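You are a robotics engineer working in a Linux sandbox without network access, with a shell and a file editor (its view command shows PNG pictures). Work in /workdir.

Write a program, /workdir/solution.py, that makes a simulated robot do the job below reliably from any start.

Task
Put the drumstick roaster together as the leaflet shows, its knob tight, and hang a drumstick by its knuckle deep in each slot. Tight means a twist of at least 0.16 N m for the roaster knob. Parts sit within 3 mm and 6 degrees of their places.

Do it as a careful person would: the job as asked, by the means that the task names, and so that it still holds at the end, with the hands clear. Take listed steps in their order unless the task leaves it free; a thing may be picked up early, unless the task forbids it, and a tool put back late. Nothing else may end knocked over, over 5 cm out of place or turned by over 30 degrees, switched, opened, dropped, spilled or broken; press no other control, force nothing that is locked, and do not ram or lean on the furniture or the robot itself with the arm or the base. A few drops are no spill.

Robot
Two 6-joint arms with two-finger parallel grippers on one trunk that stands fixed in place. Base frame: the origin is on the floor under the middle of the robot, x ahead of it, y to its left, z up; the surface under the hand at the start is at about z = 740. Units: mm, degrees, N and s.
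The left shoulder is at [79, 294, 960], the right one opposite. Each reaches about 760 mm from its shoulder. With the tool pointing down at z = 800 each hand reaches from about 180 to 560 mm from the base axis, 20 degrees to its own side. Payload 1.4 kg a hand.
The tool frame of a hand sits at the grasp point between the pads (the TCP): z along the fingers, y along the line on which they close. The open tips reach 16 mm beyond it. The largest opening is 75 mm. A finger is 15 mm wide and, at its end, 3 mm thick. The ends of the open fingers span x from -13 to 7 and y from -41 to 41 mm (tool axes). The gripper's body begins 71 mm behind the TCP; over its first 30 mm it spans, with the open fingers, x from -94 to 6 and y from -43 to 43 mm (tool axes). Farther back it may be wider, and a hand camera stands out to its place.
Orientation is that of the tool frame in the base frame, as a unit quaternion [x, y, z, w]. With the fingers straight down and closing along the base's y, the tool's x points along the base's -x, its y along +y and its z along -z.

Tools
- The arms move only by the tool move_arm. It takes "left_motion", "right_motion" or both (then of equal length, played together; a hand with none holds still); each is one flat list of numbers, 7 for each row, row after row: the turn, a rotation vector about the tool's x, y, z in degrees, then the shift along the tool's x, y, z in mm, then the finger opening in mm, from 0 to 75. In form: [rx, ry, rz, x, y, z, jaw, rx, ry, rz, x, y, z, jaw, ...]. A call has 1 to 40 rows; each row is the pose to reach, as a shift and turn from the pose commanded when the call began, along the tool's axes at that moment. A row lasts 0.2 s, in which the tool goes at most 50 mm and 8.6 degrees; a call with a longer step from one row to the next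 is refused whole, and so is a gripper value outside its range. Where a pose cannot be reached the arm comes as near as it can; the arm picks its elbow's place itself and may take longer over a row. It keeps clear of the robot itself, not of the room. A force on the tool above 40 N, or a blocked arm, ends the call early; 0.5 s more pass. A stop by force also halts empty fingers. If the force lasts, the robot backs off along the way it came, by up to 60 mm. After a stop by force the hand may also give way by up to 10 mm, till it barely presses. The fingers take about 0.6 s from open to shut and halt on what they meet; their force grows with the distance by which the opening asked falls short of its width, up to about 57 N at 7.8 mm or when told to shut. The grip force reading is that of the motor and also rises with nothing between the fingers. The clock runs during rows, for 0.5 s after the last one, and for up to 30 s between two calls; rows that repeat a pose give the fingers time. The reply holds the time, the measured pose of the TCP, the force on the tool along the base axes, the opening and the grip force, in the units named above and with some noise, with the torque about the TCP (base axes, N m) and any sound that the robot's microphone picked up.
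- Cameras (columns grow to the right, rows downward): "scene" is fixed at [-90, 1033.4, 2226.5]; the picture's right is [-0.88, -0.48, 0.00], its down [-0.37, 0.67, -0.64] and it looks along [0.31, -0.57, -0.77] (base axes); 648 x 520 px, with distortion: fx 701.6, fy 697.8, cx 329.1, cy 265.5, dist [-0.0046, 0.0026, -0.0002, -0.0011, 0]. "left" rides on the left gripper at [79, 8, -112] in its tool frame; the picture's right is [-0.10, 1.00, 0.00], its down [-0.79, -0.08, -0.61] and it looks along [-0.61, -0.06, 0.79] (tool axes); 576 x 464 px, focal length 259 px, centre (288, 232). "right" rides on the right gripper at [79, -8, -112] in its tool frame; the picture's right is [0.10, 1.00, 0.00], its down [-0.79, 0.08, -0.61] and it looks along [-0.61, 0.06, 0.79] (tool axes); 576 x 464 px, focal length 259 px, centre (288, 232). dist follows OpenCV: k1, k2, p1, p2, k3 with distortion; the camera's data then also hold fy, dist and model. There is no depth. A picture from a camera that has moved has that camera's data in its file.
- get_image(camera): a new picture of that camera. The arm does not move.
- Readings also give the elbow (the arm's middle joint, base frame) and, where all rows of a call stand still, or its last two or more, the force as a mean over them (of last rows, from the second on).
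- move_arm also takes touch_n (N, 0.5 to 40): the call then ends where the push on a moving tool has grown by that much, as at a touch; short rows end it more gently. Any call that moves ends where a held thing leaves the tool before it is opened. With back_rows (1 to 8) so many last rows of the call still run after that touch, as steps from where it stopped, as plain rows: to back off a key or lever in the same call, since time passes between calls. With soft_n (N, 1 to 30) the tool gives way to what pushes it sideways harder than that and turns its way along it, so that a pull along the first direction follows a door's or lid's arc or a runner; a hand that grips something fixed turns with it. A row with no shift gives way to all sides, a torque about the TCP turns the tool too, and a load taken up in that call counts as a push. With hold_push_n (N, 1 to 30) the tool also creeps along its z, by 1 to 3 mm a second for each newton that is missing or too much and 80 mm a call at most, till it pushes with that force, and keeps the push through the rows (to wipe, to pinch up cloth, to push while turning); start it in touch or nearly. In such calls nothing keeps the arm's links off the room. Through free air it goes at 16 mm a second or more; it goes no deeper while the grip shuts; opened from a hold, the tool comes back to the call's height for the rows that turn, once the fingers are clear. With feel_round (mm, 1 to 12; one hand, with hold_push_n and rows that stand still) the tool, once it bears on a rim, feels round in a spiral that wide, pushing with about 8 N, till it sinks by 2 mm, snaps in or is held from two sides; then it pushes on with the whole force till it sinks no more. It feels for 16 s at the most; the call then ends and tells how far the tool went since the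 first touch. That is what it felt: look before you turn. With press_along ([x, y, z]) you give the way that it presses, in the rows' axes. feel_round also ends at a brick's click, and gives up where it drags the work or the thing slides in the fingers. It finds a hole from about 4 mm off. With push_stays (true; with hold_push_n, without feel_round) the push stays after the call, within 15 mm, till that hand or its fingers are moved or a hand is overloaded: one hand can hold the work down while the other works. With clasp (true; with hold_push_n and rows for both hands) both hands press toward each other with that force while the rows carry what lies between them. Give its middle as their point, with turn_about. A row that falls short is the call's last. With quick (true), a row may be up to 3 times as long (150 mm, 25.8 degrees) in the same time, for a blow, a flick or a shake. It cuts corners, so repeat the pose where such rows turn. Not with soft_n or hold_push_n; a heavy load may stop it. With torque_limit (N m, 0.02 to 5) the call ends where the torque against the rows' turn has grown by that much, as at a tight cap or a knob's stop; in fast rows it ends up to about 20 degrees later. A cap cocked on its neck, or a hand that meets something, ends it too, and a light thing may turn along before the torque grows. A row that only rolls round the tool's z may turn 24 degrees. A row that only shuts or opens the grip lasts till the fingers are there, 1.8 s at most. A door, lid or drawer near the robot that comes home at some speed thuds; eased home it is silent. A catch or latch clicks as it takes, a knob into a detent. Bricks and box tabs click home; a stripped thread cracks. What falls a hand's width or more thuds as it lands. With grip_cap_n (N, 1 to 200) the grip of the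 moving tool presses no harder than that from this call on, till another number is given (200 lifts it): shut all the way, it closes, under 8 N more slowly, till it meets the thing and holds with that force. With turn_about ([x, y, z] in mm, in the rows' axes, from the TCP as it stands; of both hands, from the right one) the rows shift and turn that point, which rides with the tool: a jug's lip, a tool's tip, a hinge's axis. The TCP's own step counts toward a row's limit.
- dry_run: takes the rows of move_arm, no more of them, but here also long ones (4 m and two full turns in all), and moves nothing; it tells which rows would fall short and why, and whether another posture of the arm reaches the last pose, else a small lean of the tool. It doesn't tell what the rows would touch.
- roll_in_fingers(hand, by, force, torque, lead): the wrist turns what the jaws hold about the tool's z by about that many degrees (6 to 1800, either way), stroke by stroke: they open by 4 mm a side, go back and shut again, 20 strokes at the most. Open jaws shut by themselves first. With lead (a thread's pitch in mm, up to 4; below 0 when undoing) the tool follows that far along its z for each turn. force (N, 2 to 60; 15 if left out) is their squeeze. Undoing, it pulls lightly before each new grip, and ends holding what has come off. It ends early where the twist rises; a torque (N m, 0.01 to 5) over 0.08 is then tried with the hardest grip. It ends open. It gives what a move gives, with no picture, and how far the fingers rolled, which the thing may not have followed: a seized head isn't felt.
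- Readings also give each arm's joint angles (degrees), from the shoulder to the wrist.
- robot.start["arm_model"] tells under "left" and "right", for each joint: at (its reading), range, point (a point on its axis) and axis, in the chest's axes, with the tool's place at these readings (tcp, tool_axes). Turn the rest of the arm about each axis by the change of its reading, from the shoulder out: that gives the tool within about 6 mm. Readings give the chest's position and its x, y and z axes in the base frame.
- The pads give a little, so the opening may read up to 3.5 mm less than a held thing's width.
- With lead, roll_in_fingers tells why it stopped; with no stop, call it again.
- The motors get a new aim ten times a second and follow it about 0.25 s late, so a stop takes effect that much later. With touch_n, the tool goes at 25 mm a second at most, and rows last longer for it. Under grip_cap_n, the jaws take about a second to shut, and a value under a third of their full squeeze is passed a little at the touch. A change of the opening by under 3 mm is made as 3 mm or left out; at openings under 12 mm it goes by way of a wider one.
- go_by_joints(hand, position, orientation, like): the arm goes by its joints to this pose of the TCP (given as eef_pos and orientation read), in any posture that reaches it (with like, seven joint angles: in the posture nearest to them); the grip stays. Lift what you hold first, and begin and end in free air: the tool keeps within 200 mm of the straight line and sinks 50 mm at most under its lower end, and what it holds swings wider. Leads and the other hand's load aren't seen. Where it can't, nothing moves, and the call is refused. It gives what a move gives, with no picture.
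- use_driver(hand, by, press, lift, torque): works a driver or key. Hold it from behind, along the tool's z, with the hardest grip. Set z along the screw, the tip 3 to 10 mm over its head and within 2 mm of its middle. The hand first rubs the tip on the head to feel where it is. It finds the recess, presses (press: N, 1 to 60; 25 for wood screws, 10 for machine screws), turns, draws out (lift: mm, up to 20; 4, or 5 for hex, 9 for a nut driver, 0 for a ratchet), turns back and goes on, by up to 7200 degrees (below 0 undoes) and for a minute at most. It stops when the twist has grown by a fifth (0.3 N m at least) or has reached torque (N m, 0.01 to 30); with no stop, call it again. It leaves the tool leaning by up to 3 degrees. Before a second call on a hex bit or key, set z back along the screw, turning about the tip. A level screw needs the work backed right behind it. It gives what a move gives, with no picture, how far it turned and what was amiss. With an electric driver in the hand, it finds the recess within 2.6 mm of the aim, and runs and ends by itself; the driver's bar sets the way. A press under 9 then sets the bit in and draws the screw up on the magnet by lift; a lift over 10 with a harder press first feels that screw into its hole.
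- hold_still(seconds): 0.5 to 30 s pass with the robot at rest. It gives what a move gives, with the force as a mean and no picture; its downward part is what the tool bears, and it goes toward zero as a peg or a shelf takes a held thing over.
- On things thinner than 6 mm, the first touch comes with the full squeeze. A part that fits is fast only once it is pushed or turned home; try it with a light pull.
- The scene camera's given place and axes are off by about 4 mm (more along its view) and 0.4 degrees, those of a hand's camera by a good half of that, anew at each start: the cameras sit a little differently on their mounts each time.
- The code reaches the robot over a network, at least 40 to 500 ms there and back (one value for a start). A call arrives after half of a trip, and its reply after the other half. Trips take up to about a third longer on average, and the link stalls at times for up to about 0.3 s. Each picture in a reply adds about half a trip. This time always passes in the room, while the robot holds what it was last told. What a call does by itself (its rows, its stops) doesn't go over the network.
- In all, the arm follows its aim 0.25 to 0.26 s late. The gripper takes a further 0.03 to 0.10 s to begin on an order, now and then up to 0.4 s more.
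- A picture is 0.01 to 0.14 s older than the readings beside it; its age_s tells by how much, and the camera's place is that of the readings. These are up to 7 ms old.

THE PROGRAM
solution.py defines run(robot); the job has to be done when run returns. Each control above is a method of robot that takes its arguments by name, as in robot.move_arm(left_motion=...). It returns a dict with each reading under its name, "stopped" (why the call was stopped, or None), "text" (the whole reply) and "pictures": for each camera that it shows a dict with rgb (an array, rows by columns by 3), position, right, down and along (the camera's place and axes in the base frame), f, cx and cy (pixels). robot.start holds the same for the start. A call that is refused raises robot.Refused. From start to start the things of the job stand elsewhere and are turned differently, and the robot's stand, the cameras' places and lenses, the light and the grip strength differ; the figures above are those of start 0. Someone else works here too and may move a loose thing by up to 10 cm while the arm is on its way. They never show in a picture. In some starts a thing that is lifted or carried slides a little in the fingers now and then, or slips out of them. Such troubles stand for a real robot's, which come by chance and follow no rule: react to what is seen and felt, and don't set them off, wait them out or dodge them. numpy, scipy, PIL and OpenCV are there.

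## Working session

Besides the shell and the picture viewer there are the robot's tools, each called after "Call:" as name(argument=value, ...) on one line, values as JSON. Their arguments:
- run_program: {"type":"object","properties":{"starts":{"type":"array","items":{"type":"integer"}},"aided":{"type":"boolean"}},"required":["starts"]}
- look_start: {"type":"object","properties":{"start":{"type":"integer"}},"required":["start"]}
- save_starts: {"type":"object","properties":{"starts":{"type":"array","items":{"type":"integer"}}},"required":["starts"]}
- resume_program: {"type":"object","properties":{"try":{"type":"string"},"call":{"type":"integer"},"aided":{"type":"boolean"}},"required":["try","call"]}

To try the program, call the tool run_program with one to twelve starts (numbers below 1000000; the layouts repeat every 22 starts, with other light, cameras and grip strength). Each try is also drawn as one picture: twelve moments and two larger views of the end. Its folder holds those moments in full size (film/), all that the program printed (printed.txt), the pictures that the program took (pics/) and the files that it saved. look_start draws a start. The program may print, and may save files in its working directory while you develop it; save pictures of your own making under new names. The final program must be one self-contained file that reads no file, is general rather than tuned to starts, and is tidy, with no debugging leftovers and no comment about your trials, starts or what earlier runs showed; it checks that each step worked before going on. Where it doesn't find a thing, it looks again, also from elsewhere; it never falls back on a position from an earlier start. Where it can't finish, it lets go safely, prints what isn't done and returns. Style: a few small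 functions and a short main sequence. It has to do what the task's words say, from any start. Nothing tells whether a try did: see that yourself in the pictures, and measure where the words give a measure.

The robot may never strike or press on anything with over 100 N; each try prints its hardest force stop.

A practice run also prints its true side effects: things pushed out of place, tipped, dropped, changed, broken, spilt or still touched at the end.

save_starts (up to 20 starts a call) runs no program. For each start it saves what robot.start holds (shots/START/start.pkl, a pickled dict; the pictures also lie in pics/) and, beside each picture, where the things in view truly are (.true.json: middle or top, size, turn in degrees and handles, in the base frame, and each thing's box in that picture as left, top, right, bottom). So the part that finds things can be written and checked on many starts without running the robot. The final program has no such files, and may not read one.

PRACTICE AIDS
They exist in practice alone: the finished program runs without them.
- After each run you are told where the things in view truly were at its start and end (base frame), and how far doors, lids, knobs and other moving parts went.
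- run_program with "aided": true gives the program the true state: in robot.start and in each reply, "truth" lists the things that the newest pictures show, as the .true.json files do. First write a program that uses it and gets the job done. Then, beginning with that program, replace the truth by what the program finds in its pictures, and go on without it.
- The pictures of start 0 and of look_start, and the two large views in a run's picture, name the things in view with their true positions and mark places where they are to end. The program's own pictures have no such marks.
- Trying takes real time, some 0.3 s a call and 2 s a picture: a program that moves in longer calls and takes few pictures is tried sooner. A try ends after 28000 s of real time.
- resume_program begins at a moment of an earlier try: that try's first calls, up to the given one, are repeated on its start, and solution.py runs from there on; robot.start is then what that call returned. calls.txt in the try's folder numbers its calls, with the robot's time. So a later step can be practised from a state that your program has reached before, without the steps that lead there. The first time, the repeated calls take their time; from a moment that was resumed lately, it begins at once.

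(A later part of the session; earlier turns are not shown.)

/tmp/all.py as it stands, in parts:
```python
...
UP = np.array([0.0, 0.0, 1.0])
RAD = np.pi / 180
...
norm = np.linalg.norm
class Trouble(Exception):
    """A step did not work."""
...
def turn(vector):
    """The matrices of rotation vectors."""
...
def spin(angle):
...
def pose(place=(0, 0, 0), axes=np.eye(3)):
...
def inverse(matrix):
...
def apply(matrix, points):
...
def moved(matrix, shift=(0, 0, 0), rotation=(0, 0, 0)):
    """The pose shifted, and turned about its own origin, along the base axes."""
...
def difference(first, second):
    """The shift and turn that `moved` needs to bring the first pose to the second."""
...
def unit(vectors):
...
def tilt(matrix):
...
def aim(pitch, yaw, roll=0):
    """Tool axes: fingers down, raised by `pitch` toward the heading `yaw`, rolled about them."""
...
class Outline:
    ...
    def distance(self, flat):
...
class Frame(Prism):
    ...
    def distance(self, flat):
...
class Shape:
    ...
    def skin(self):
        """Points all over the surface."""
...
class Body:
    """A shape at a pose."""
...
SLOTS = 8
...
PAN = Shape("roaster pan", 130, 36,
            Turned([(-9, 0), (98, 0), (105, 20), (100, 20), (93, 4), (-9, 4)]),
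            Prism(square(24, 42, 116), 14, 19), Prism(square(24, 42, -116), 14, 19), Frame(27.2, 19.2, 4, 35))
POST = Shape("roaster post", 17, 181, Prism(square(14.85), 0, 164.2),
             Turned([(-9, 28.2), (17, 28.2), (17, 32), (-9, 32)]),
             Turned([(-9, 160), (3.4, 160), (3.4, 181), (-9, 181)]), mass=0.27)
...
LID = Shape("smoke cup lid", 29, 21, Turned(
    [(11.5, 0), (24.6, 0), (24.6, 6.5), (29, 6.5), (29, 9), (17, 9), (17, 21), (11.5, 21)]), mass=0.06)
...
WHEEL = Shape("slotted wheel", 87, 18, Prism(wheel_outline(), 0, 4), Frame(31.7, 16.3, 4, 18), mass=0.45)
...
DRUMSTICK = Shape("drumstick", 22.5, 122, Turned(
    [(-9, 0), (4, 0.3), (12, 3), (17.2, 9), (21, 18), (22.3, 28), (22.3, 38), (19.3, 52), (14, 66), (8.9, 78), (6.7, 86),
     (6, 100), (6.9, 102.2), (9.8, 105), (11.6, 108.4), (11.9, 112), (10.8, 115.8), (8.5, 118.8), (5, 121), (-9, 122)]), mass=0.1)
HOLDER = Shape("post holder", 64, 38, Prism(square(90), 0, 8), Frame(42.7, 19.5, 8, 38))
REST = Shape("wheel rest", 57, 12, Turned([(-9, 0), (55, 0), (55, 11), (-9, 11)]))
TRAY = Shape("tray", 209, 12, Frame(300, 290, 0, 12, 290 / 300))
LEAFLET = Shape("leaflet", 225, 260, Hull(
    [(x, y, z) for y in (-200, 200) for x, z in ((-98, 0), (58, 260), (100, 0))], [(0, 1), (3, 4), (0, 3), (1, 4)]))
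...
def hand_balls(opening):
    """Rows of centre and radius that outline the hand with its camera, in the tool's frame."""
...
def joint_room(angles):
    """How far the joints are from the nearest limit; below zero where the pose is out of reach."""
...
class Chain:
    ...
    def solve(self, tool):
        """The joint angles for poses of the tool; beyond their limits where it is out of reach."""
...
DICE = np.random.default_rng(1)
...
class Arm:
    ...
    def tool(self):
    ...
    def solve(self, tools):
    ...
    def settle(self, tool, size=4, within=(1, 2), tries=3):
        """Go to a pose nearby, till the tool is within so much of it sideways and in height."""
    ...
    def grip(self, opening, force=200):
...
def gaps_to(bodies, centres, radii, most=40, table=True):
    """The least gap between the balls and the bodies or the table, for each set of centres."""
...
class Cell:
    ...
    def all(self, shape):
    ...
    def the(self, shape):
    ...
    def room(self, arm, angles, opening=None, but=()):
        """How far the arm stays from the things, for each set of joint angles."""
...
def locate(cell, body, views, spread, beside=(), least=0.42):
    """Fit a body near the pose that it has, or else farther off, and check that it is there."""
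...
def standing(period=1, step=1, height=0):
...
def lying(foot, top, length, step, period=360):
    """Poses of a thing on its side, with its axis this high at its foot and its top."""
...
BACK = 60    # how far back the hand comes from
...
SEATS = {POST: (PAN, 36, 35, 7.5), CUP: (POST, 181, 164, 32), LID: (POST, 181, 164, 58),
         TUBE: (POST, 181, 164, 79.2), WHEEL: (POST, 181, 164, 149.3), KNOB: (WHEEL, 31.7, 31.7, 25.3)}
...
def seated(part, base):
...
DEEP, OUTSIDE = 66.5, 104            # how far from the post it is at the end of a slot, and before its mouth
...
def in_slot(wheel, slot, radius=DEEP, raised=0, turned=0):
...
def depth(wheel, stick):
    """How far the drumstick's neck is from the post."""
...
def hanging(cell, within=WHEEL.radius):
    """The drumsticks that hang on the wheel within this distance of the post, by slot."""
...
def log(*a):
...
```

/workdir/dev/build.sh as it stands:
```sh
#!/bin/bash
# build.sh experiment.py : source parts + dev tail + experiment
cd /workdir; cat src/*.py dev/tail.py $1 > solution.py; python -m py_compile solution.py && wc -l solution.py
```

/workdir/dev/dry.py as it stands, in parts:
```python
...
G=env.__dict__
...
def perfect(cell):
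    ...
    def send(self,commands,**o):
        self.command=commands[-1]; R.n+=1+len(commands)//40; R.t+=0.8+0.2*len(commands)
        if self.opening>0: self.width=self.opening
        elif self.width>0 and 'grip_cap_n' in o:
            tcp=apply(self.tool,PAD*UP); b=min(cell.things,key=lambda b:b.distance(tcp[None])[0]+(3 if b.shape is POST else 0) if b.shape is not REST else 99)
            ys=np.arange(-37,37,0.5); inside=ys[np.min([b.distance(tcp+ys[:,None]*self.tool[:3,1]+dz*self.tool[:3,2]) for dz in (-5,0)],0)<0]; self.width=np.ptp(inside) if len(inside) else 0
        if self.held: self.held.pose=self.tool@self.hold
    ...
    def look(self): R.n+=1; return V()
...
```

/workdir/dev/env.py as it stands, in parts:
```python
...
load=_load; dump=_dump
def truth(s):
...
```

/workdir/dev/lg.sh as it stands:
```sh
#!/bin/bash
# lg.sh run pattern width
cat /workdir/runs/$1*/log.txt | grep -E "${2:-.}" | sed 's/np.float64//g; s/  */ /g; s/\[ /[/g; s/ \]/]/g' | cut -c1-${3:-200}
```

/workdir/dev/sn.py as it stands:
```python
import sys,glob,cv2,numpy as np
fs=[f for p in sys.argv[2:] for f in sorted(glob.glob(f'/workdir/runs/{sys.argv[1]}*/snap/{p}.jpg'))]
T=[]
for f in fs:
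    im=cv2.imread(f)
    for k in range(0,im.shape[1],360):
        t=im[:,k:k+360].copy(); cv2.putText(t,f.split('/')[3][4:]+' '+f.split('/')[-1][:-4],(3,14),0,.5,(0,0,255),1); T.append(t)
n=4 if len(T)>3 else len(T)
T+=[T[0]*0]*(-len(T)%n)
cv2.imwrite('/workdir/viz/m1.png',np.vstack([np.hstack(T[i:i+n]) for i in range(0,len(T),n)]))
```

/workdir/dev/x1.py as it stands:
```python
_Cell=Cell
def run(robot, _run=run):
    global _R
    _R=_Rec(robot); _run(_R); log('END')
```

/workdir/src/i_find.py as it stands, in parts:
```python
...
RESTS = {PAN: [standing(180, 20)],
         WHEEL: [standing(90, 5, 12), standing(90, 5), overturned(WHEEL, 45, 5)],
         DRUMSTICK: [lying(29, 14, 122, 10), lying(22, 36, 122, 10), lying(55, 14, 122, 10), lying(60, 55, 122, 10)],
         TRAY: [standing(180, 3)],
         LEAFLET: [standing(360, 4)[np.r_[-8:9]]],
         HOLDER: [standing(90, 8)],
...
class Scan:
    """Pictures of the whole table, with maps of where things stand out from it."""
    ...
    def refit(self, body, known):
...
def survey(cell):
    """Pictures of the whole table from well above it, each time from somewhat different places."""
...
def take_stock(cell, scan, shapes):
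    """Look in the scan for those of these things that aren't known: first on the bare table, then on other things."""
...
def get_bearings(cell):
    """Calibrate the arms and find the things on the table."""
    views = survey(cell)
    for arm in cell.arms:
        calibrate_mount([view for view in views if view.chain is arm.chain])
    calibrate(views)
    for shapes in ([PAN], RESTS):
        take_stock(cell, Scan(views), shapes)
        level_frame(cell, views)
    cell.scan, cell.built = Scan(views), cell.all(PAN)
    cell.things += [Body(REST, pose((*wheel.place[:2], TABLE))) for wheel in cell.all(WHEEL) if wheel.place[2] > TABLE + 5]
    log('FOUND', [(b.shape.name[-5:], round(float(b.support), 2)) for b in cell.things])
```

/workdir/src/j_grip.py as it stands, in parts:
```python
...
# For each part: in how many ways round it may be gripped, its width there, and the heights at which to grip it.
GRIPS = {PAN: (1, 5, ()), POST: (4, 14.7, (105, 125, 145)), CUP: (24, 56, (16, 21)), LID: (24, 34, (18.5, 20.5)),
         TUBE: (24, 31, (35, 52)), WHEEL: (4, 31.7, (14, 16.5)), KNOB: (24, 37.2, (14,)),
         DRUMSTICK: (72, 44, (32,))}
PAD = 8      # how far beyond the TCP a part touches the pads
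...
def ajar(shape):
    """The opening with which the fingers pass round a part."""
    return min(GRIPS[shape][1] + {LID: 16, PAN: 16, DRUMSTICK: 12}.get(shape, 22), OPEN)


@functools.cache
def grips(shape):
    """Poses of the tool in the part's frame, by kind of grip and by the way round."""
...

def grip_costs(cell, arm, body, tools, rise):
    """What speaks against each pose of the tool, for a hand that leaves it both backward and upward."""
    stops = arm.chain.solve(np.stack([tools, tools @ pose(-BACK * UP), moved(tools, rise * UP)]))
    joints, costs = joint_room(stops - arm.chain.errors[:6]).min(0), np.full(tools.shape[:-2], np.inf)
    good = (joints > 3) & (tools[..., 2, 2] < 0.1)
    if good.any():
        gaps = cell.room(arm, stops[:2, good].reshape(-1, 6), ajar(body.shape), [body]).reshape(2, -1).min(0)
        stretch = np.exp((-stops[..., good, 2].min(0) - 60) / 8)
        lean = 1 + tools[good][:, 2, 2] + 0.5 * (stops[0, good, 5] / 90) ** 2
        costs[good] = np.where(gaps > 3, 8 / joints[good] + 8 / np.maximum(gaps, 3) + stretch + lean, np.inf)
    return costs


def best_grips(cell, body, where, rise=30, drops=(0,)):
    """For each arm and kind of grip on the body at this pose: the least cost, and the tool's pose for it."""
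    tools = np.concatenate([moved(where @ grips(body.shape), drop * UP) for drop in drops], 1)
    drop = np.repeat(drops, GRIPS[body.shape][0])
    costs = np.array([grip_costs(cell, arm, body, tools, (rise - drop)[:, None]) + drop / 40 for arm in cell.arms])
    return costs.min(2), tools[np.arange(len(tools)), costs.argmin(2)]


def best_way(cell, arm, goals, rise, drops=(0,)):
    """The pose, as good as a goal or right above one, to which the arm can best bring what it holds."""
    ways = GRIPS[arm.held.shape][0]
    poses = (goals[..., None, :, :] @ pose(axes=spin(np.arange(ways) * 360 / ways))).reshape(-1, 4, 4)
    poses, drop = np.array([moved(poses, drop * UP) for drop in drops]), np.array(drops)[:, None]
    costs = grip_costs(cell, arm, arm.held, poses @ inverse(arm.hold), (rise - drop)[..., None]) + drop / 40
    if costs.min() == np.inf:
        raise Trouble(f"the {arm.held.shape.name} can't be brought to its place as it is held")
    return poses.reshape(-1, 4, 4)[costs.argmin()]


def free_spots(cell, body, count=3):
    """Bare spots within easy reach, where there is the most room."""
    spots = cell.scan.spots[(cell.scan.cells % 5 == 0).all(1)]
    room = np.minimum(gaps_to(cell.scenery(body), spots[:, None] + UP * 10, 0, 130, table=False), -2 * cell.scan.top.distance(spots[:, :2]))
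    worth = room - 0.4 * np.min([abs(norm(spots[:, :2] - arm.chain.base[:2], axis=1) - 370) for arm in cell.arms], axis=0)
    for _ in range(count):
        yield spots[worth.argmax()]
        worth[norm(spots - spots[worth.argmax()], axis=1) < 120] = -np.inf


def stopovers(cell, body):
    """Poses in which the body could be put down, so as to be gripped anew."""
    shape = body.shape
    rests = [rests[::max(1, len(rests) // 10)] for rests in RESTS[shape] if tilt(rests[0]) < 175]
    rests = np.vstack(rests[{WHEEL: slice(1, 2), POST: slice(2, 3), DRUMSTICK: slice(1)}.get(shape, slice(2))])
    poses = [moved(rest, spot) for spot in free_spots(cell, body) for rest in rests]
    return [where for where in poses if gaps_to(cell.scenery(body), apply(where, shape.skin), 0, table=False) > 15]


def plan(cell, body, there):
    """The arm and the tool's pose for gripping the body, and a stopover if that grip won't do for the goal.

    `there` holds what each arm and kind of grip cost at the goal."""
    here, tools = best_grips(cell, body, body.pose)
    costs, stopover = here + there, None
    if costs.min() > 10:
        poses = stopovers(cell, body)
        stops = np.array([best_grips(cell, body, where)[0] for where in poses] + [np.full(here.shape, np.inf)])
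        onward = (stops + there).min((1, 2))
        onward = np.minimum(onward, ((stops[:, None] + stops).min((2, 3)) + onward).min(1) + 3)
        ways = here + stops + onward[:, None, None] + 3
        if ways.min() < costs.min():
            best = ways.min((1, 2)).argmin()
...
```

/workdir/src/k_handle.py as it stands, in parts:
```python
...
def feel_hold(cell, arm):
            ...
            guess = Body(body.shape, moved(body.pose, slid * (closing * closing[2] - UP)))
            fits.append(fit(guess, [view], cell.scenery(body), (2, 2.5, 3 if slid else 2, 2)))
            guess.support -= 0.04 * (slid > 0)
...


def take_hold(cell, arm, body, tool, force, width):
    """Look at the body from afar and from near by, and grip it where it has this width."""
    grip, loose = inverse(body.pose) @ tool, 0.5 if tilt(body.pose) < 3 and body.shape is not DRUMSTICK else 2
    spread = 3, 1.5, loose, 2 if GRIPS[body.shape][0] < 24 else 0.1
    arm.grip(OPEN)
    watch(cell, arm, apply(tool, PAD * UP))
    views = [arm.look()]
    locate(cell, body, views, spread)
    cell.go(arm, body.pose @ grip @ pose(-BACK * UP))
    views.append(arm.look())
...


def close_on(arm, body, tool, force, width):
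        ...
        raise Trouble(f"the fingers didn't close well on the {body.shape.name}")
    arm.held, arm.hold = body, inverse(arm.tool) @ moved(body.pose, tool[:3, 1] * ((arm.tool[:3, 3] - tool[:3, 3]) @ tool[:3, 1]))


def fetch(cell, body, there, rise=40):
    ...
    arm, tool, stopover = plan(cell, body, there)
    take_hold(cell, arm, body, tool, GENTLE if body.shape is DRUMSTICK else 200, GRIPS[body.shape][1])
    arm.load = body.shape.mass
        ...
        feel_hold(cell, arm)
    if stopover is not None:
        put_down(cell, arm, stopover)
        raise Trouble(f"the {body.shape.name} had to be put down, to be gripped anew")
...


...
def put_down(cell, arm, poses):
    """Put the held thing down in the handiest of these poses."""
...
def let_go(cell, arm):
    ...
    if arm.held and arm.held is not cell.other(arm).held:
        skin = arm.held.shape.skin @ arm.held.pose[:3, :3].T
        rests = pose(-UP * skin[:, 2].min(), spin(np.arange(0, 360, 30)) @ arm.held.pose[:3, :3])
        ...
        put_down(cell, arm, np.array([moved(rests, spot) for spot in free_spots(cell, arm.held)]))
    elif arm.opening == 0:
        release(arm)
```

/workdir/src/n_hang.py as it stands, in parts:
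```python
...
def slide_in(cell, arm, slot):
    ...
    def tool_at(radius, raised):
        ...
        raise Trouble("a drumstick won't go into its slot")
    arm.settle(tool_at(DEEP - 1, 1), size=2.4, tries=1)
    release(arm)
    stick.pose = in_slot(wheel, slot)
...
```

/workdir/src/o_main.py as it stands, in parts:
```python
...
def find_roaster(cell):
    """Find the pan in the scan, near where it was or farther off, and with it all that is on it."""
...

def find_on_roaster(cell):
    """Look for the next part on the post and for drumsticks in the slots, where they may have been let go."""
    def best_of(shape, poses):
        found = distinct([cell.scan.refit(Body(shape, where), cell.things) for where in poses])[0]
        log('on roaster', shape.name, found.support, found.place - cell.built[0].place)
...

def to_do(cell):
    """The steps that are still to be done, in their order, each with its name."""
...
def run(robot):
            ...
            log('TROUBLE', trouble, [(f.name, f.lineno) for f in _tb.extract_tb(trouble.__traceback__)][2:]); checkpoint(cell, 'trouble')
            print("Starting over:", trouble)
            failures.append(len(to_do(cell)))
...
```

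View /workdir/viz/m1.png

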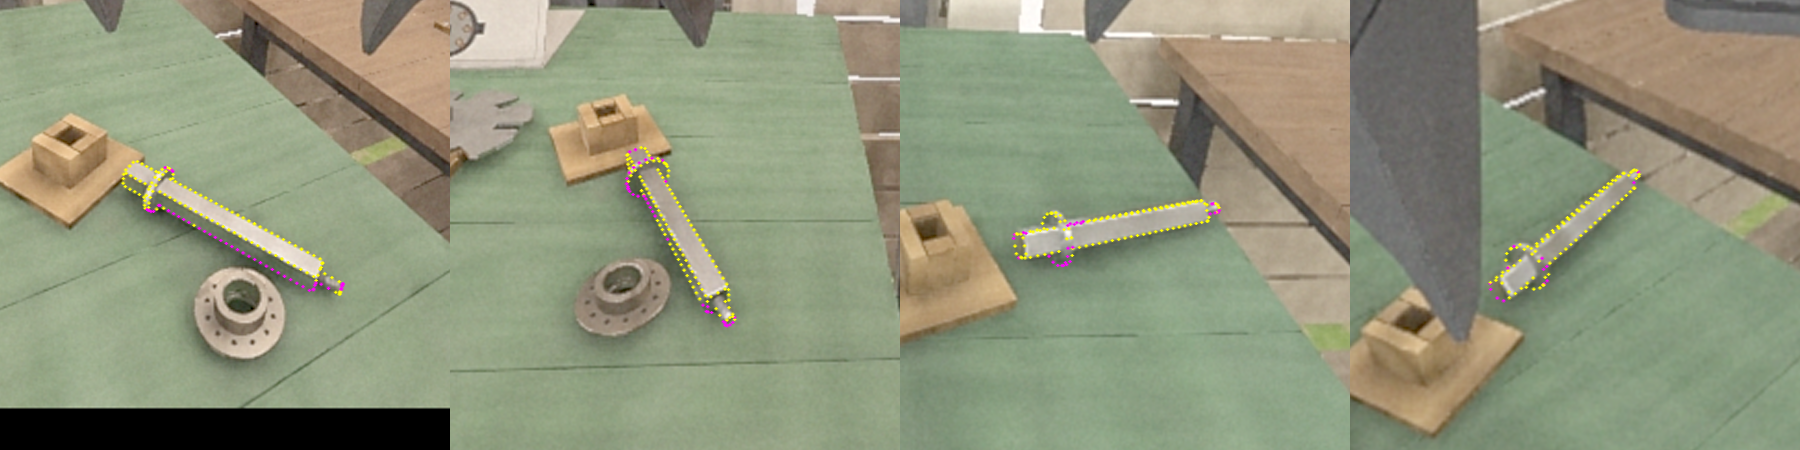

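```bash
cd /workdir; cat > dev/ed.py <<'E'
def sub(p,a,b):
    p='/workdir/src/'+p; s=open(p).read(); assert s.count(a)==1,(p,a,s.count(a)); open(p,'w').write(s.replace(a,b))
def cut(p,a,b,new):
    p='/workdir/src/'+p; s=open(p).read(); i=s.index(a); j=s.index(b,i) if b else len(s); open(p,'w').write(s[:i]+new+s[j:])
E
cd dev; python - <<'E'
from ed import *
sub('j_grip.py','POST: (4, 14.7, (105, 125, 145))','POST: (4, 14.7, (65, 85, 105, 125, 145))')
sub('j_grip.py','{LID: 16, PAN: 16, DRUMSTICK: 12}','{LID: 16, PAN: 16, POST: 19, DRUMSTICK: 12}')
cut('j_grip.py','@functools.cache\ndef grips','def grip_costs','''def width_in(shape, grip):
    """How wide a part is between the fingers; a square one is wider across its corners."""
    ways, width, _ = GRIPS[shape]
    return width * abs(grip[..., :2, 1]).sum(-1) ** (ways == 4)


@functools.cache
def grips(shape):
    """Poses of the tool in the part's frame, by kind of grip and by the way round."""
    ways, _, heights = GRIPS[shape]
    pitches = np.arange(-172.5, 181, 7.5)
    if shape is DRUMSTICK:
        pitches = pitches[abs(abs(pitches) - 97.5) < 16]
    axes = aim(pitches[:, None], np.arange(ways) * 360 / ways)
    pads = PAD + 3.5 * (shape is POST) * (abs(pitches) > 50)[:, None, None]
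    tools = np.vstack([pose(UP * height - pads * axes[..., 2], axes) for height in heights])
    if shape is POST:
        tools = np.vstack([tools, pose(axes=spin(45)) @ tools])
    return tools[[fits_round(shape, tool) for tool in tools[:, 0]]]


def fits_round(shape, grip):
    balls = hand_balls(width_in(shape, grip) + 4)
    gaps = shape.distance(apply(grip, balls[:, :3])) - balls[:, 3]
    return gaps.min() > 1.2 and gaps[balls[:, 3] > 0].min() > 4


''')
cut('j_grip.py','def best_grips','def best_way','''def best_grips(cell, body, where, rise=30, drops=(0,)):
    """For each arm and kind of grip on the body at this pose: the least cost, and the tool's pose for it."""
    shape, kinds = body.shape, grips(body.shape)[:, 0]
    tools = np.concatenate([moved(where @ grips(shape), drop * UP) for drop in drops], 1)
    drop = np.repeat(drops, GRIPS[shape][0])
    costs = np.array([grip_costs(cell, arm, body, tools, (rise - drop)[:, None]) + drop / 40 for arm in cell.arms])
    lever = norm((apply(kinds, PAD * UP[None])[:, 0] - shape.middle) @ where[:2, :3].T, axis=1)
    unsteady = shape.mass * lever / 8 + (width_in(shape, kinds) - GRIPS[shape][1]) / 3
    return costs.min(2) + unsteady, tools[np.arange(len(tools)), costs.argmin(2)]


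''')
sub('j_grip.py','''    poses = [moved(rest, spot)''','''    if shape is POST:
        rests = np.vstack([rests, moved(rests @ pose(axes=spin(45)), 2 * UP)])
    poses = [moved(rest, spot)''')
sub('k_handle.py','else 200, GRIPS[body.shape][1])','else 200, width_in(body.shape, inverse(body.pose) @ tool))')
sub('k_handle.py','''    grip, loose = inverse(body.pose) @ tool, 0.5 if tilt(body.pose) < 3 and body.shape is not DRUMSTICK else 2
''','''    grip, loose = inverse(body.pose) @ tool, 0.5 if tilt(body.pose) < 3 and body.shape is not DRUMSTICK else 2
''')
cut('o_main.py','def find_on_roaster','def to_do','''def find_on_post(cell):
    """See whether the next part is on the post rather than elsewhere, and whether it is home."""
    for shape, (below, over, _, home) in list(SEATS.items())[len(cell.built) - 1:][:1]:
        base, scenery = cell.the(below), cell.scenery(*cell.all(shape))
        guesses = [Body(shape, base.pose @ pose(height * UP)) for height in np.arange(home, over + 10, 10)]
        best = max([cell.scan.refit(guess, scenery) for guess in guesses], key=lambda guess: guess.support)
        log('on post', shape.name, best.support, best.place - base.place, [b.support for b in cell.all(shape)])
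        if best.support > max([part.support for part in cell.all(shape)], default=0.55):
            cell.things = scenery + [best]
        cell.built += [part for part in cell.all(shape) if seated(part, base)]


def find_in_slots(cell):
    """Look for drumsticks in the slots that are thought to be free."""
    for slot in set(range(SLOTS)) - set(hanging(cell)) if cell.tight else ():
        guesses = [Body(DRUMSTICK, in_slot(cell.the(WHEEL), slot, radius)) for radius in (DEEP, DEEP + 13)]
        best = max([cell.scan.refit(guess, cell.things) for guess in guesses], key=lambda guess: guess.support)
        log('in slot', slot, best.support)
        cell.things += [best] * bool(best.support > 0.42)


def look_again(cell):
    """Survey the table anew, and find each thing where it was, where it belongs, or anywhere else."""
    cell.scan = Scan(survey(cell))
    take_stock(cell, cell.scan, [PAN])
    find_roaster(cell)
    hung = hanging(cell).values()
    lost = [body for body in cell.scenery(*cell.built, *cell.all(REST))
            if cell.scan.refit(body, cell.things).support < (0.33 if body in hung else 0.5)]
    log('AGAIN', *[f"{b.shape.name[-4:]}{'H' * (b in hung)} {b.support:.2f}" for b in cell.scenery(*cell.built[1:])])
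    cell.things = cell.scenery(*lost)
    find_in_slots(cell)
    take_stock(cell, cell.scan, RESTS)
    find_on_post(cell)
    cell.things += [body for body in lost if body.shape in (TRAY, HOLDER, LEAFLET) and not cell.all(body.shape)]
    log('NOW', *[f"{b.shape.name[-4:]} {b.support:.2f}" for b in cell.scenery(*cell.built[1:])], len(cell.built), *[f"{k}:{depth(cell.the(WHEEL), s):.1f}" for k, s in hanging(cell).items()])


''')
sub('i_find.py',"""log('FOUND', [(b.shape.name[-5:], round(float(b.support), 2)) for b in cell.things])""","""log('FOUND', *[f"{b.shape.name[-4:]} {b.support:.2f}" for b in cell.things])""")
E
cat > t37.py <<'E'
from dry import *
import traceback as _tb
for s in (3,9):
    cell=load(f'/workdir/runs/030_start{s}/cp_38.pkl')[0]; R=perfect(cell); t=time.time()
    G['log']=lambda *a: print(' ',*[round(float(x),1) if isinstance(x,float) else x for x in a]) if a[0] in('PLAN','DRAW','put down') else None
    for k in range(8):
        try: to_do(cell)[0][1]()
        except Trouble as e:
            print('TROUBLE',e,[(f.name,f.line[:40]) for f in _tb.extract_tb(e.__traceback__)][1:-1])
            if 'put down' not in str(e): break
        if len(cell.built)==7: break
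    print(round(time.time()-t))
E
python t37.py
```

```text
  PLAN roaster post right 5.8 tool z [ 0.57  0.34 -0.75] at [ 555.78 -456.1   752.88] None
  PLAN smoke cup left 3.6 tool z [ 0.36 -0.61 -0.7 ] at [412.68 -62.37 756.46] None
  PLAN smoke cup lid right 3.3 tool z [ 0.4  -0.69 -0.61] at [ 499.15 -435.96  750.34] None
  PLAN spacer tube right 2.1 tool z [ 0.77 -0.2  -0.6 ] at [ 497.89 -188.52  774.92] None
  PLAN slotted wheel right 2.9 tool z [ 0.72  0.06 -0.69] at [ 672.27 -200.    761.17] None
  PLAN roaster knob right 3.1 tool z [ 0.51  0.5  -0.7 ] at [ 416.01 -237.62  755.72] None
6
TROUBLE no grip will do for the roaster post [('fit_part', 'arm = fetch(cell, part, best_grips(cell,'), ('fetch', 'arm, tool, stopover = plan(cell, body, t')]
2
```

```bash
cd /workdir/dev; cat > t38.py <<'E'
from env import *
cell=load(f'/workdir/runs/030_start9/cp_38.pkl')[0]
post=cell.the(POST); pan=cell.the(PAN)
goal=pan.pose@pose(7.5*UP); there=best_grips(cell,post,goal,48.5)[0]; here,tools=best_grips(cell,post,post.pose)
g=grips(POST)[:,0]; pit=np.degrees(np.arctan2(g[:,0,2]+0,-g[:,2,2])).round(); h=(g[:,:3,3]+PAD*g[:,:3,2])[:,2].round(); w=width_in(POST,g).round()
print('here',[(pit[k],h[k],w[k],here[1,k].round(1)) for k in range(len(g)) if here[1,k]<99])
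T=post.pose@grips(POST); A=cell.right.chain.solve(T); jr=joint_room(A-cell.right.chain.errors[:6]); ok=(T[...,2,2]<-0.5)
k=np.argwhere(ok&(jr>-5))
for a,b in k[np.argsort(-jr[ok&(jr>-5)])][:14]:
    B=cell.right.chain.solve(np.array([T[a,b]@pose(-BACK*UP),moved(T[a,b],30*UP)]))
    print(pit[a],h[a],w[a],T[a,b,:3,2].round(2),A[a,b].round(),jr[a,b].round(),joint_room(B).round(),cell.room(cell.right,A[a,b][None],34,[post]).round(1))
E
python t38.py | sed 's/np.float64//g' | cut -c1-600
```

```text
here []
135.0 63.0 15.0 [ 0.7  -0.5  -0.52] [-44.  64.  -5. -26.   7.  54.] 54.0 [56. 59.] [-8.4]
128.0 63.0 15.0 [ 0.73 -0.38 -0.57] [-46.  65. -12. -16.  14.  52.] 53.0 [66. 57.] [-4.6]
135.0 83.0 15.0 [ 0.7  -0.5  -0.52] [-45.  67. -13. -23.   8.  54.] 51.0 [59. 56.] [-9.2]
128.0 83.0 15.0 [ 0.73 -0.38 -0.57] [-47.  69. -20. -12.  15.  52.] 49.0 [63. 50.] [-5.6]
120.0 63.0 15.0 [ 0.75 -0.26 -0.61] [-47.  68. -22.  -5.  22.  50.] 48.0 [63. 48.] [-4.3]
135.0 103.0 15.0 [ 0.7  -0.5  -0.52] [-46.  70. -20. -18.   9.  53.] 47.0 [61. 50.] [-9.5]
158.0 82.0 21.0 [ 0.27 -0.8  -0.54] [-33.  71. -29.  -1. -32.  26.] 40.0 [53. 40.] [-25.2]
135.0 123.0 15.0 [ 0.7  -0.5  -0.52] [-47.  75. -30. -13.   9.  53.] 40.0 [58. 41.] [-8.]
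128.0 103.0 15.0 [ 0.73 -0.38 -0.57] [-47.  73. -30.  -7.  16.  51.] 40.0 [60. 40.] [-6.7]
120.0 83.0 15.0 [ 0.75 -0.26 -0.61] [-48.  73. -32.   1.  22.  49.] 38.0 [58. 38.] [-5.3]
152.0 62.0 21.0 [ 0.25 -0.72 -0.65] [-33.  69. -32.  10. -28.  30.] 37.0 [53. 37.] [-16.8]
113.0 64.0 15.0 [ 0.75 -0.13 -0.65] [-49.  74. -35.   9.  28.  46.] 34.0 [52. 34.] [-3.9]
158.0 102.0 21.0 [ 0.27 -0.8  -0.54] [-34.  75. -39.   3. -31.  25.] 31.0 [51. 31.] [-25.9]
128.0 123.0 15.0 [ 0.73 -0.38 -0.57] [-48.  79. -41.  -1.  17.  51.] 28.0 [54. 29.] [-7.8]
```

```bash
cd /workdir/dev; sed -i 's/ok=(T\[...,2,2\]<-0.5)/ok=(T[...,2,2]<-0.5)\&(abs(T[...,2,1])<0.3)/; s/\[:14\]/[:24]/' t38.py; python t38.py | sed 's/np.float64//g' | cut -c1-200; python - <<'E'
from env import *
for s in (9,):
    print([t for t in truth(s) if 'post' in t['name']])
    cell=load(f'/workdir/runs/030_start9/cp_38.pkl')[0]; print(cell.scan.top.corners)
E
```

```text
here []
158.0 82.0 21.0 [ 0.27 -0.8  -0.54] [-33.  71. -29.  -1. -32.  26.] 40.0 [53. 40.] [-25.2]
152.0 62.0 21.0 [ 0.25 -0.72 -0.65] [-33.  69. -32.  10. -28.  30.] 37.0 [53. 37.] [-16.8]
158.0 102.0 21.0 [ 0.27 -0.8  -0.54] [-34.  75. -39.   3. -31.  25.] 31.0 [51. 31.] [-25.9]
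152.0 82.0 21.0 [ 0.25 -0.72 -0.65] [-34.  74. -42.  15. -28.  29.] 28.0 [47. 27.] [-26.]
145.0 63.0 21.0 [ 0.22 -0.63 -0.74] [-34.  75. -48.  27. -24.  32.] 22.0 [40. 20.] [-5.2]
158.0 122.0 21.0 [ 0.27 -0.8  -0.54] [-35.  82. -51.   9. -30.  24.] 18.0 [45. 19.] [-19.1]
152.0 102.0 21.0 [ 0.25 -0.72 -0.65] [-35.  81. -56.  22. -27.  28.] 13.0 [39. 12.] [-27.3]
145.0 83.0 21.0 [ 0.22 -0.63 -0.74] [-35.  86. -70.  38. -23.  31.] -1.0 [31. -7.] [-6.5]
[{'name': 'roaster post', 'centre': [542.0, -738.0, 754.0], 'size': [34.0, 34.0, 181.0], 'yaw': -163.0, 'tilt': 93, 'foot_top_z': [726.0, 782.0]}, {'name': 'post holder', 'centre': [512.0, -587.0, 759.0], 'size': [90.0, 90.0, 38.0], 'yaw': -73.0, 'tilt': 0, 'foot_top_z': [740.0, 778.0]}]
[[ 230.93  447.33]
 [ 262.02 -790.95]
 [ 908.29 -774.73]
 [ 877.2   463.55]]
```

```bash
cd /workdir/dev; python - <<'E'
from ed import *
cut('j_grip.py','def best_grips','def best_way','''def best_grips(cell, body, where, rise=30, drops=(0,), skews=(0,)):
    """For each arm and kind of grip on the body at this pose: the least cost, and the tool's pose for it.

    The tool may also be higher by one of the drops, or askew by one of the skews."""
    shape, pads, variants = body.shape, grips(body.shape) @ pose(PAD * UP), list(itertools.product(drops, skews))
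    tools = np.concatenate([moved(where @ pads, drop * UP, skew * UP) for drop, skew in variants], 1) @ pose(-PAD * UP)
    drop, skew = np.repeat(variants, GRIPS[shape][0], axis=0).T
    costs = np.array([grip_costs(cell, arm, body, tools, (rise - drop)[:, None]) + drop / 40 + abs(skew) / 5 for arm in cell.arms])
    lever = norm((pads[:, 0, :3, 3] - shape.middle) @ where[:2, :3].T, axis=1)
    unsteady = shape.mass * lever / 8 + (width_in(shape, pads[:, 0]) - GRIPS[shape][1]) / 3
    return costs.min(2) + unsteady, tools[np.arange(len(tools)), costs.argmin(2)]


''')
sub('j_grip.py','''    here, tools = best_grips(cell, body, body.pose)
''','''    here, tools = best_grips(cell, body, body.pose, skews=(0, 15, -15, 30, -30) if body.shape is POST and tilt(body.pose) > 45 else (0,))
''')
sub('j_grip.py','''    return width * abs(grip[..., :2, 1]).sum(-1) ** (ways == 4)''','''    return width * abs(unit(grip[..., :2, 1])).sum(-1) ** (ways == 4)''')
E
python t37.py | tail -12; python - <<'E'
from env import *
cell=load(f'/workdir/runs/030_start9/cp_38.pkl')[0]
post=cell.the(POST); pads=grips(POST)@pose(PAD*UP)
g=grips(POST)[:,0]; pit=np.degrees(np.arctan2(g[:,0,2]+0,-g[:,2,2])).round(); h=(g[:,:3,3]+PAD*g[:,:3,2])[:,2].round(); w=width_in(POST,g).round()
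for sk in (15,30,40):
  T=moved(post.pose@pads,0,sk*UP)@pose(-PAD*UP); A=cell.right.chain.solve(T); jr=joint_room(A-cell.right.chain.errors[:6]); ok=(T[...,2,2]<-0.6)&(abs(T[...,2,1])<0.3)
  for a,b in np.argwhere(ok&(jr>0)):
    c,r=cell.right.balls(A[a,b][None],34)
    print(sk,pit[a],h[a],w[a],T[a,b,:3,2].round(2),jr[a,b].round(),gaps_to([],c,r).round(1),gaps_to(cell.all(HOLDER),c,r,table=False).round(1))
E
```

```text
  PLAN smoke cup lid right 3.3 tool z [ 0.4  -0.69 -0.61] at [ 499.15 -435.96  750.34] None
  PLAN spacer tube right 2.1 tool z [ 0.77 -0.2  -0.6 ] at [ 497.89 -188.52  774.92] None
  PLAN slotted wheel right 2.9 tool z [ 0.72  0.06 -0.69] at [ 672.27 -200.    761.17] None
  PLAN roaster knob right 3.1 tool z [ 0.51  0.5  -0.7 ] at [ 416.01 -237.62  755.72] None
7
  PLAN roaster post right 32.4 tool z [ 0.44 -0.36 -0.82] at [ 564.62 -720.38  752.83] [[  -0.81   -0.59   -0.06]
 [ 403.08 -661.9   760.  ]]
  put down [ 0. -0.  0. -0. -0. -0.]
TROUBLE the roaster post had to be put down, to be gripped anew [('fit_part', 'arm = fetch(cell, part, best_grips(cell,')]
  PLAN roaster post right 9.0 tool z [ 0.26  0.19 -0.95] at [ 330.  -715.   754.5] None
TROUBLE the fingers didn't close well on the roaster post [('fit_part', 'arm = fetch(cell, part, best_grips(cell,'), ('fetch', 'take_hold(cell, arm, body, tool, GENTLE '), ('take_hold', 'close_on(arm, body, body.pose @ grip, fo')]
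4
15 137.0 63.0 21.0 [ 0.33 -0.46 -0.82] 3.0 [6.5] [19.7]
15 145.0 63.0 21.0 [ 0.38 -0.55 -0.74] 32.0 [6.1] [5.1]
15 152.0 62.0 21.0 [ 0.43 -0.63 -0.65] 47.0 [5.9] [-1.]
15 145.0 83.0 21.0 [ 0.38 -0.55 -0.74] 20.0 [5.1] [4.9]
15 152.0 82.0 21.0 [ 0.43 -0.63 -0.65] 38.0 [4.8] [-0.5]
15 152.0 102.0 21.0 [ 0.43 -0.63 -0.65] 28.0 [3.8] [0.]
15 152.0 122.0 21.0 [ 0.43 -0.63 -0.65] 12.0 [2.7] [2.9]
30 137.0 63.0 21.0 [ 0.44 -0.36 -0.82] 10.0 [6.5] [40.]
30 145.0 63.0 21.0 [ 0.51 -0.43 -0.74] 36.0 [6.1] [35.1]
30 152.0 62.0 21.0 [ 0.57 -0.5  -0.65] 50.0 [5.9] [21.]
30 145.0 83.0 21.0 [ 0.51 -0.43 -0.74] 24.0 [5.1] [34.6]
30 152.0 82.0 21.0 [ 0.57 -0.5  -0.65] 42.0 [4.8] [20.8]
30 145.0 103.0 21.0 [ 0.51 -0.43 -0.74] 3.0 [4.] [34.1]
30 152.0 102.0 21.0 [ 0.57 -0.5  -0.65] 32.0 [3.8] [20.6]
30 152.0 122.0 21.0 [ 0.57 -0.5  -0.65] 18.0 [2.7] [20.8]
40 137.0 63.0 21.0 [ 0.49 -0.28 -0.82] 6.0 [6.5] [40.]
40 145.0 63.0 21.0 [ 0.58 -0.34 -0.74] 35.0 [6.1] [40.]
40 152.0 62.0 21.0 [ 0.65 -0.39 -0.65] 49.0 [5.9] [32.8]
40 145.0 83.0 21.0 [ 0.58 -0.34 -0.74] 22.0 [5.1] [40.]
40 152.0 82.0 21.0 [ 0.65 -0.39 -0.65] 40.0 [4.8] [39.1]
40 152.0 102.0 21.0 [ 0.65 -0.39 -0.65] 30.0 [3.8] [39.3]
40 152.0 122.0 21.0 [ 0.65 -0.39 -0.65] 14.0 [2.7] [40.]
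```

```bash
cd /workdir/dev; python - <<'E'
from ed import *
sub('k_handle.py','''    arm.held, arm.hold = body, inverse(arm.tool) @ moved(body.pose, tool[:3, 1] * ((arm.tool[:3, 3] - tool[:3, 3]) @ tool[:3, 1]))
''','''    closing, pad, axis = tool[:3, 1], apply(tool, PAD * UP), body.pose[:3, 2]
    squared = turn(unit(np.cross(closing, axis)) * np.arcsin(axis @ closing) / RAD)
    centred = pad + closing * (difference(tool, arm.tool)[:3] @ closing)
    arm.held, arm.hold = body, inverse(arm.tool) @ pose(centred, squared) @ pose(-pad) @ body.pose
''')
sub('k_handle.py','(2, 2.5, 3 if slid else 2, 2)))','(2, 2.5, 3 if slid else 2, 2), (1,) if slid else (1, 3)))')
sub('j_grip.py','''    return [where for where in poses if gaps_to(cell.scenery(body), apply(where, shape.skin), 0, table=False) > 15]''',
'''    return [where for where, skin in zip(poses, apply(np.array(poses), shape.skin))
            if gaps_to(cell.scenery(body), skin, 0, table=False) > 15 and cell.scan.top.distance(skin[:, :2]).max() < -30]''')
sub('j_grip.py','def free_spots(cell, body, count=3):','def free_spots(cell, body, count=5):')
E
python t37.py | tail -8; ./lg.sh 030_start4 '^\[58[2-5] ' 200;  ./lg.sh 030_start4 'locate' 200 | awk '{n=$5; if($5=="slotted"||$5=="roaster"||$5=="smoke"||$5=="spacer"){n=$6;v=$7; if(v=="lid")v=$8} else v=$6; s[n]=s[n]" "v} END{for(k in s)print k,s[k]}'; python sn.py 030_start4 '0585*' '0629*' '0630*'
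```

```text
  PLAN smoke cup left 3.6 tool z [ 0.36 -0.61 -0.7 ] at [412.68 -62.37 756.46] None
  PLAN smoke cup lid right 3.3 tool z [ 0.4  -0.69 -0.61] at [ 499.15 -435.96  750.34] None
  PLAN spacer tube right 2.1 tool z [ 0.77 -0.2  -0.6 ] at [ 497.89 -188.52  774.92] None
  PLAN slotted wheel right 2.9 tool z [ 0.72  0.06 -0.69] at [ 672.27 -200.    761.17] None
  PLAN roaster knob right 3.1 tool z [ 0.51  0.5  -0.7 ] at [ 416.01 -237.62  755.72] None
7
TROUBLE no grip will do for the roaster post [('fit_part', 'arm = fetch(cell, part, best_grips(cell,'), ('fetch', 'arm, tool, stopover = plan(cell, body, t')]
0
[582 1305s 133c] locate slotted wheel 0.7 [0.17 1.29 1.3 -0.48 -0.46 -0.18]
[582 1305s 133c] true: wheel [415.0, -141.0, 906.0] err [-5.05 -9.94 5.44] tilt 1/1.5 yaw -97/-9
[582 1305s 133c] twin 0.73 [1.05 3.28 -2. -0.13 -0.14 -0.04]
[582 1305s 133c] locate drumstick 0.67 [-1.74 -1.11 -1.83 -0.2 0.84 -0.01]
[582 1305s 133c] true: stick [373.0, -89.0, 856.0] err [-4.15 -9.67 7.04] tilt 1/2.3 yaw -74/-9
[582 1305s 133c] HUNG 3 66.04 [-1.74 -1.11 -1.83 -0.2 0.84 -0.01]
[582 1305s 134c] CHECKPOINT hung call 582
[582 1305s 134c] PLAN drumstick left 3.18 tool z [-0.04 0.06 -1.] at [452.45 310.58 767.27] None
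[585 1312s 134c] locate drumstick 0.4 [2.74 3.93 -7.48 -4.65 -0.31 -2.62]
[585 1312s 134c] true: stick [445.0, 319.0, 762.0] err [7.53 -5.7 2.67] tilt 97/96.9 yaw 168/-67
[585 1312s 134c] TROUBLE the drumstick isn't where it should be [('hang_one', 1908), ('fetch', 1462), ('take_hold', 1436), ('locate', 1086), ('check', 1079)]
[585 1312s 134c] CHECKPOINT trouble call 585
pan  0.67 0.51 0.76 0.67 0.69 0.78
wheel  0.75 0.73 0.68 0.58 0.55 0.67 0.68 0.69 0.69 0.71 0.59 0.7 0.71 0.68 0.74 0.69 0.73 0.69 0.61 0.69 0.7 0.59 0.72 0.73 0.7 0.67 0.69 0.7 0.62 0.66 0.66 0.51
the  drumstick
drumstick  0.6 0.58 0.56 0.58 0.59 0.57 0.6 0.55 0.56 0.63 0.62 0.59 0.65 0.55 0.63 0.56 0.57 0.61 0.57 0.54 0.44 0.49 0.48 0.56 0.58 0.57 0.58 0.57 0.6 0.57 0.6 0.49 0.57 0.64 0.68 0.56 0.5 0.67 0.4 0.51 0.58 0.64 0.66 0.56 0.52 0.62 0.64 0.58 0.66 0.62 0.6 0.59 0.51 0.6 0.64 0.66 0.51 0.57 0.62 0.62 0.62
tube  0.73 0.75
knob  0.56 0.62
cup  0.54 0.45 0.67 0.65
post  0.65 0.64
```

View /workdir/viz/m1.png

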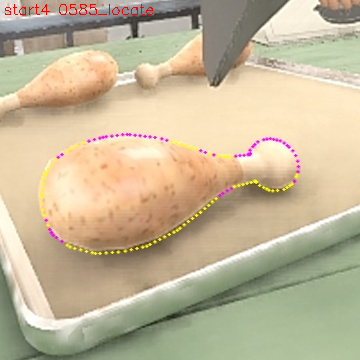

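```bash
cd /workdir/dev; python - <<'E'
from ed import *
sub('k_handle.py','''    views = [arm.look()]
    locate(cell, body, views, spread)
''','''    views = [arm.look()]
    locate(cell, body, views, spread, least=0.3)
''')
cut('j_grip.py','def free_spots','def plan(','''def free_poses(cell, body, rests, count, tries=2000):
    """Poses in which the body could be put down within easy reach, resting in one of these ways."""
    reach = np.min([norm(cell.scan.spots[:, :2] - arm.chain.base[:2], axis=1) for arm in cell.arms], axis=0)
    spots = DICE.choice(cell.scan.spots[abs(reach - 400) < 130], tries)
    poses = pose(spots, spin(DICE.uniform(0, 360, tries))) @ DICE.choice(rests, tries)
    skins = apply(poses, body.shape.skin[::3])
    inside = -cell.scan.top.distance(skins[..., :2].reshape(-1, 2)).reshape(tries, -1).max(1)
    room = np.minimum(gaps_to(cell.scenery(body), skins, 0, table=False), inside - 25)
    if room.max() < 12:
        raise Trouble(f"there is no room to put the {body.shape.name} down")
    return poses[np.argsort(-room)[:min(count, (room >= 12).sum())]]


def stopovers(cell, body):
    """Poses in which the body could be put down, so as to be gripped anew."""
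    shape = body.shape
    rests = {WHEEL: standing(), DRUMSTICK: RESTS[DRUMSTICK][0],
             POST: np.vstack([lying(18, 7, 181, 360), lying(18, 10, 181, 360) @ pose(axes=spin(45))])}
    return free_poses(cell, body, rests.get(shape, np.array([RESTS[shape][0][0], RESTS[shape][-1][0]])), 60)


''')
sub('j_grip.py','''for where in poses] + [np.full(here.shape, np.inf)])''','''for where in poses])''')
cut('k_handle.py','''        skin = arm.held.shape.skin @''','''    elif arm.opening == 0''','''        axes, shape = arm.held.pose[:3, :3], arm.held.shape
        rest = pose(-axes @ shape.middle * (1, 1, 0) - UP * (shape.skin @ axes[2]).min(), axes)
        put_down(cell, arm, free_poses(cell, arm.held, rest[None], 30))
''')
sub('k_handle.py','''    if stopover is not None:
        put_down''','''    if stopover is not None:
        put_down''')
E
sed -i 's/for dz in (-5,0)/for dz in (-5,0,3.5)/' dry.py; python t37.py | tail -12
```

```text
5
  PLAN roaster post right 23.3 tool z [ 0.38 -0.55 -0.74] at [ 564.62 -720.38  752.83] [[   0.59   -0.8    -0.04]
 [ 297.21 -306.33  758.  ]]
  put down [ 0.  0.  0.  0. -0. -0.]
TROUBLE the roaster post had to be put down, to be gripped anew [('fit_part', 'arm = fetch(cell, part, best_grips(cell,')]
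  PLAN roaster post right 7.3 tool z [-0.25  0.34 -0.91] at [ 351. -379.  754.] None
  PLAN smoke cup right 3.9 tool z [-0.24  0.43 -0.87] at [ 324.99 -112.24  755.37] None
  PLAN smoke cup lid right 3.2 tool z [ 0.36 -0.35 -0.86] at [ 318.87 -450.04  750.69] None
  PLAN spacer tube right 1.5 tool z [ 0.36 -0.35 -0.86] at [ 337.99 -564.2   775.1 ] None
  PLAN slotted wheel right 2.1 tool z [ 0.5   0.01 -0.87] at [ 513.07 -413.67  763.13] None
  PLAN roaster knob right 2.9 tool z [ 0.28  0.27 -0.92] at [ 290.75 -252.52  754.23] None
10
```

```bash
cd /workdir/dev; ./lg.sh 030_start4 'slid|mouth|HUNG|true: wheel' 130 | awk '/true: wheel/{printf "%s%s%s ",$6,$7,$(NF); next}{print ""; printf "%s ",$0}' | cut -c1-190 | tail -26
```

```text
[387 917s 109c] mouth [0.34 -0.26 -0.35 0.06 -0.24 -0.37] hold [1.83 -0.26 2.26] 
[388 923s 109c] slid [-2.23 -2.03 7.38] [415.0,-142.0,-98/-9 [415.0,-142.0,-96/-7 
[396 931s 111c] HUNG 0 66.51 [-1.9 -0.01 -2.47 0.38 1.01 0.01] [415.0,-142.0,-96/-8 
[431 1010s 114c] mouth [0.42 0.49 0.61 0.04 -0.03 0.03] hold [1. 0.38 7.71] 
[432 1017s 114c] slid [-0.07 -0.49 7.09] [415.0,-142.0,-96/-8 [415.0,-142.0,-96/-8 
[440 1024s 116c] HUNG 1 66.32 [-1.58 -0.27 -1.25 0.15 0.96 -0.] [415.0,-142.0,-96/-8 
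[475 1096s 119c] mouth [-0.15 -0.04 0.61 0.12 0.14 0.02] hold [-4.61 0.25 5.89] 
[476 1103s 119c] slid [0.66 -0.49 8.21] [415.0,-142.0,-96/-8 [415.0,-142.0,-96/-7 
[485 1116s 121c] mouth [-0.02 0.87 0.24 0.1 0. -0.13] hold [-1.97 0.23 5.47] 
[486 1123s 121c] slid [-0.49 -0.46 6.38] [415.0,-142.0,-96/-7 [415.0,-141.0,-97/-8 
[494 1131s 122c] HUNG 2 67.75 [-2.17 -0.18 -1.48 -0.85 0.79 0.] [415.0,-141.0,-97/-8 
[530 1206s 127c] mouth [-0.86 0.61 -1.13 0.05 0.23 0.2] hold [-3.29 -0.33 11.19] 
[531 1213s 127c] slid [-2.8 -1.37 6.19] [415.0,-141.0,-97/-8 [415.0,-141.0,-97/-9 
[539 1220s 129c] HUNG 7 66.19 [-4.07 -1.15 -1.5 -0.03 1.07 0.] [415.0,-141.0,-97/-9 
[573 1290s 132c] mouth [-0.47 -0.67 -0.57 -0.07 0.02 0.05] hold [-1.59 0.52 8.35] 
[574 1297s 132c] slid [-2.53 0.05 5.85] [415.0,-141.0,-97/-9 [415.0,-141.0,-97/-9 
[582 1305s 133c] HUNG 3 66.04 [-1.74 -1.11 -1.83 -0.2 0.84 -0.01] [415.0,-141.0,-97/-9 [415.0,-141.0,-97/-9 
[658 1468s 147c] mouth [-0.5 0.4 0.2 0.12 0.04 -0.09] hold [-3.05 0.17 6.74] 
[659 1474s 147c] slid [-2.82 1.36 5.85] [415.0,-140.0,-98/-9 [414.0,-141.0,-98/-10 
[667 1483s 149c] HUNG 6 67.22 [-1.39 -1.14 -1.89 -0.35 0.08 0.] [414.0,-141.0,-98/-10 
[706 1581s 154c] mouth [1.68 -0.4 0.83 0.37 -0.24 -0.34] hold [-3.14 0.05 10.7] 
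[707 1588s 154c] slid [-1.91 0.99 3.37] [415.0,-141.0,-98/-10 [414.0,-141.0,-97/-9 
[715 1596s 156c] HUNG 4 69.35 [-4.03 -1.18 -2.15 -0.33 0.58 0.] [414.0,-141.0,-97/-9 
[750 1678s 159c] mouth [0.44 0.48 0.92 0.15 -0.08 -0.28] hold [-0.31 0.43 6.16] 
[751 1684s 159c] slid [-2.68 -0.06 5.41] [414.0,-141.0,-97/-9 [414.0,-141.0,-98/-9 
[759 1692s 161c] HUNG 5 67.42 [-0.91 -1.55 -1.38 0.01 0.51 0.] [414.0,-141.0,-98/-9 
```

```bash
cd /workdir/dev; python - <<'E'
from ed import *
sub('n_hang.py','''    arm.settle(tool_at(DEEP - 1, 1), size=2.4, tries=1)
''','''    arm.settle(tool_at(DEEP - 3, 0.5), size=2.4, tries=1)
''')
E
cat > res.py <<'E'
"""Judge runs from their logs' last truth (aided) - usage: res.py RUN"""
import sys,glob,pickle,numpy as np
for d in sorted(glob.glob(f'/workdir/runs/{sys.argv[1]}*')):
    print(d.split('/')[-1],open(d+'/printed.txt').read().replace('Starting over: ','').replace('\n',' | ')[:600])
E
ls ../runs/030_start4 | head -30; cd ..; dev/build.sh dev/x1.py
```

```text
calls.txt
cp_103.pkl
cp_135.pkl
cp_165.pkl
cp_198.pkl
cp_229.pkl
cp_268.pkl
cp_350.pkl
cp_38.pkl
cp_396.pkl
cp_440.pkl
cp_494.pkl
cp_539.pkl
cp_582.pkl
cp_585.pkl
cp_623.pkl
cp_667.pkl
cp_70.pkl
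cp_715.pkl
cp_759.pkl
cp_795.pkl
film
film.png
log.txt
pics
printed.txt
rec.pkl
snap
solution.py
2128 solution.py
```

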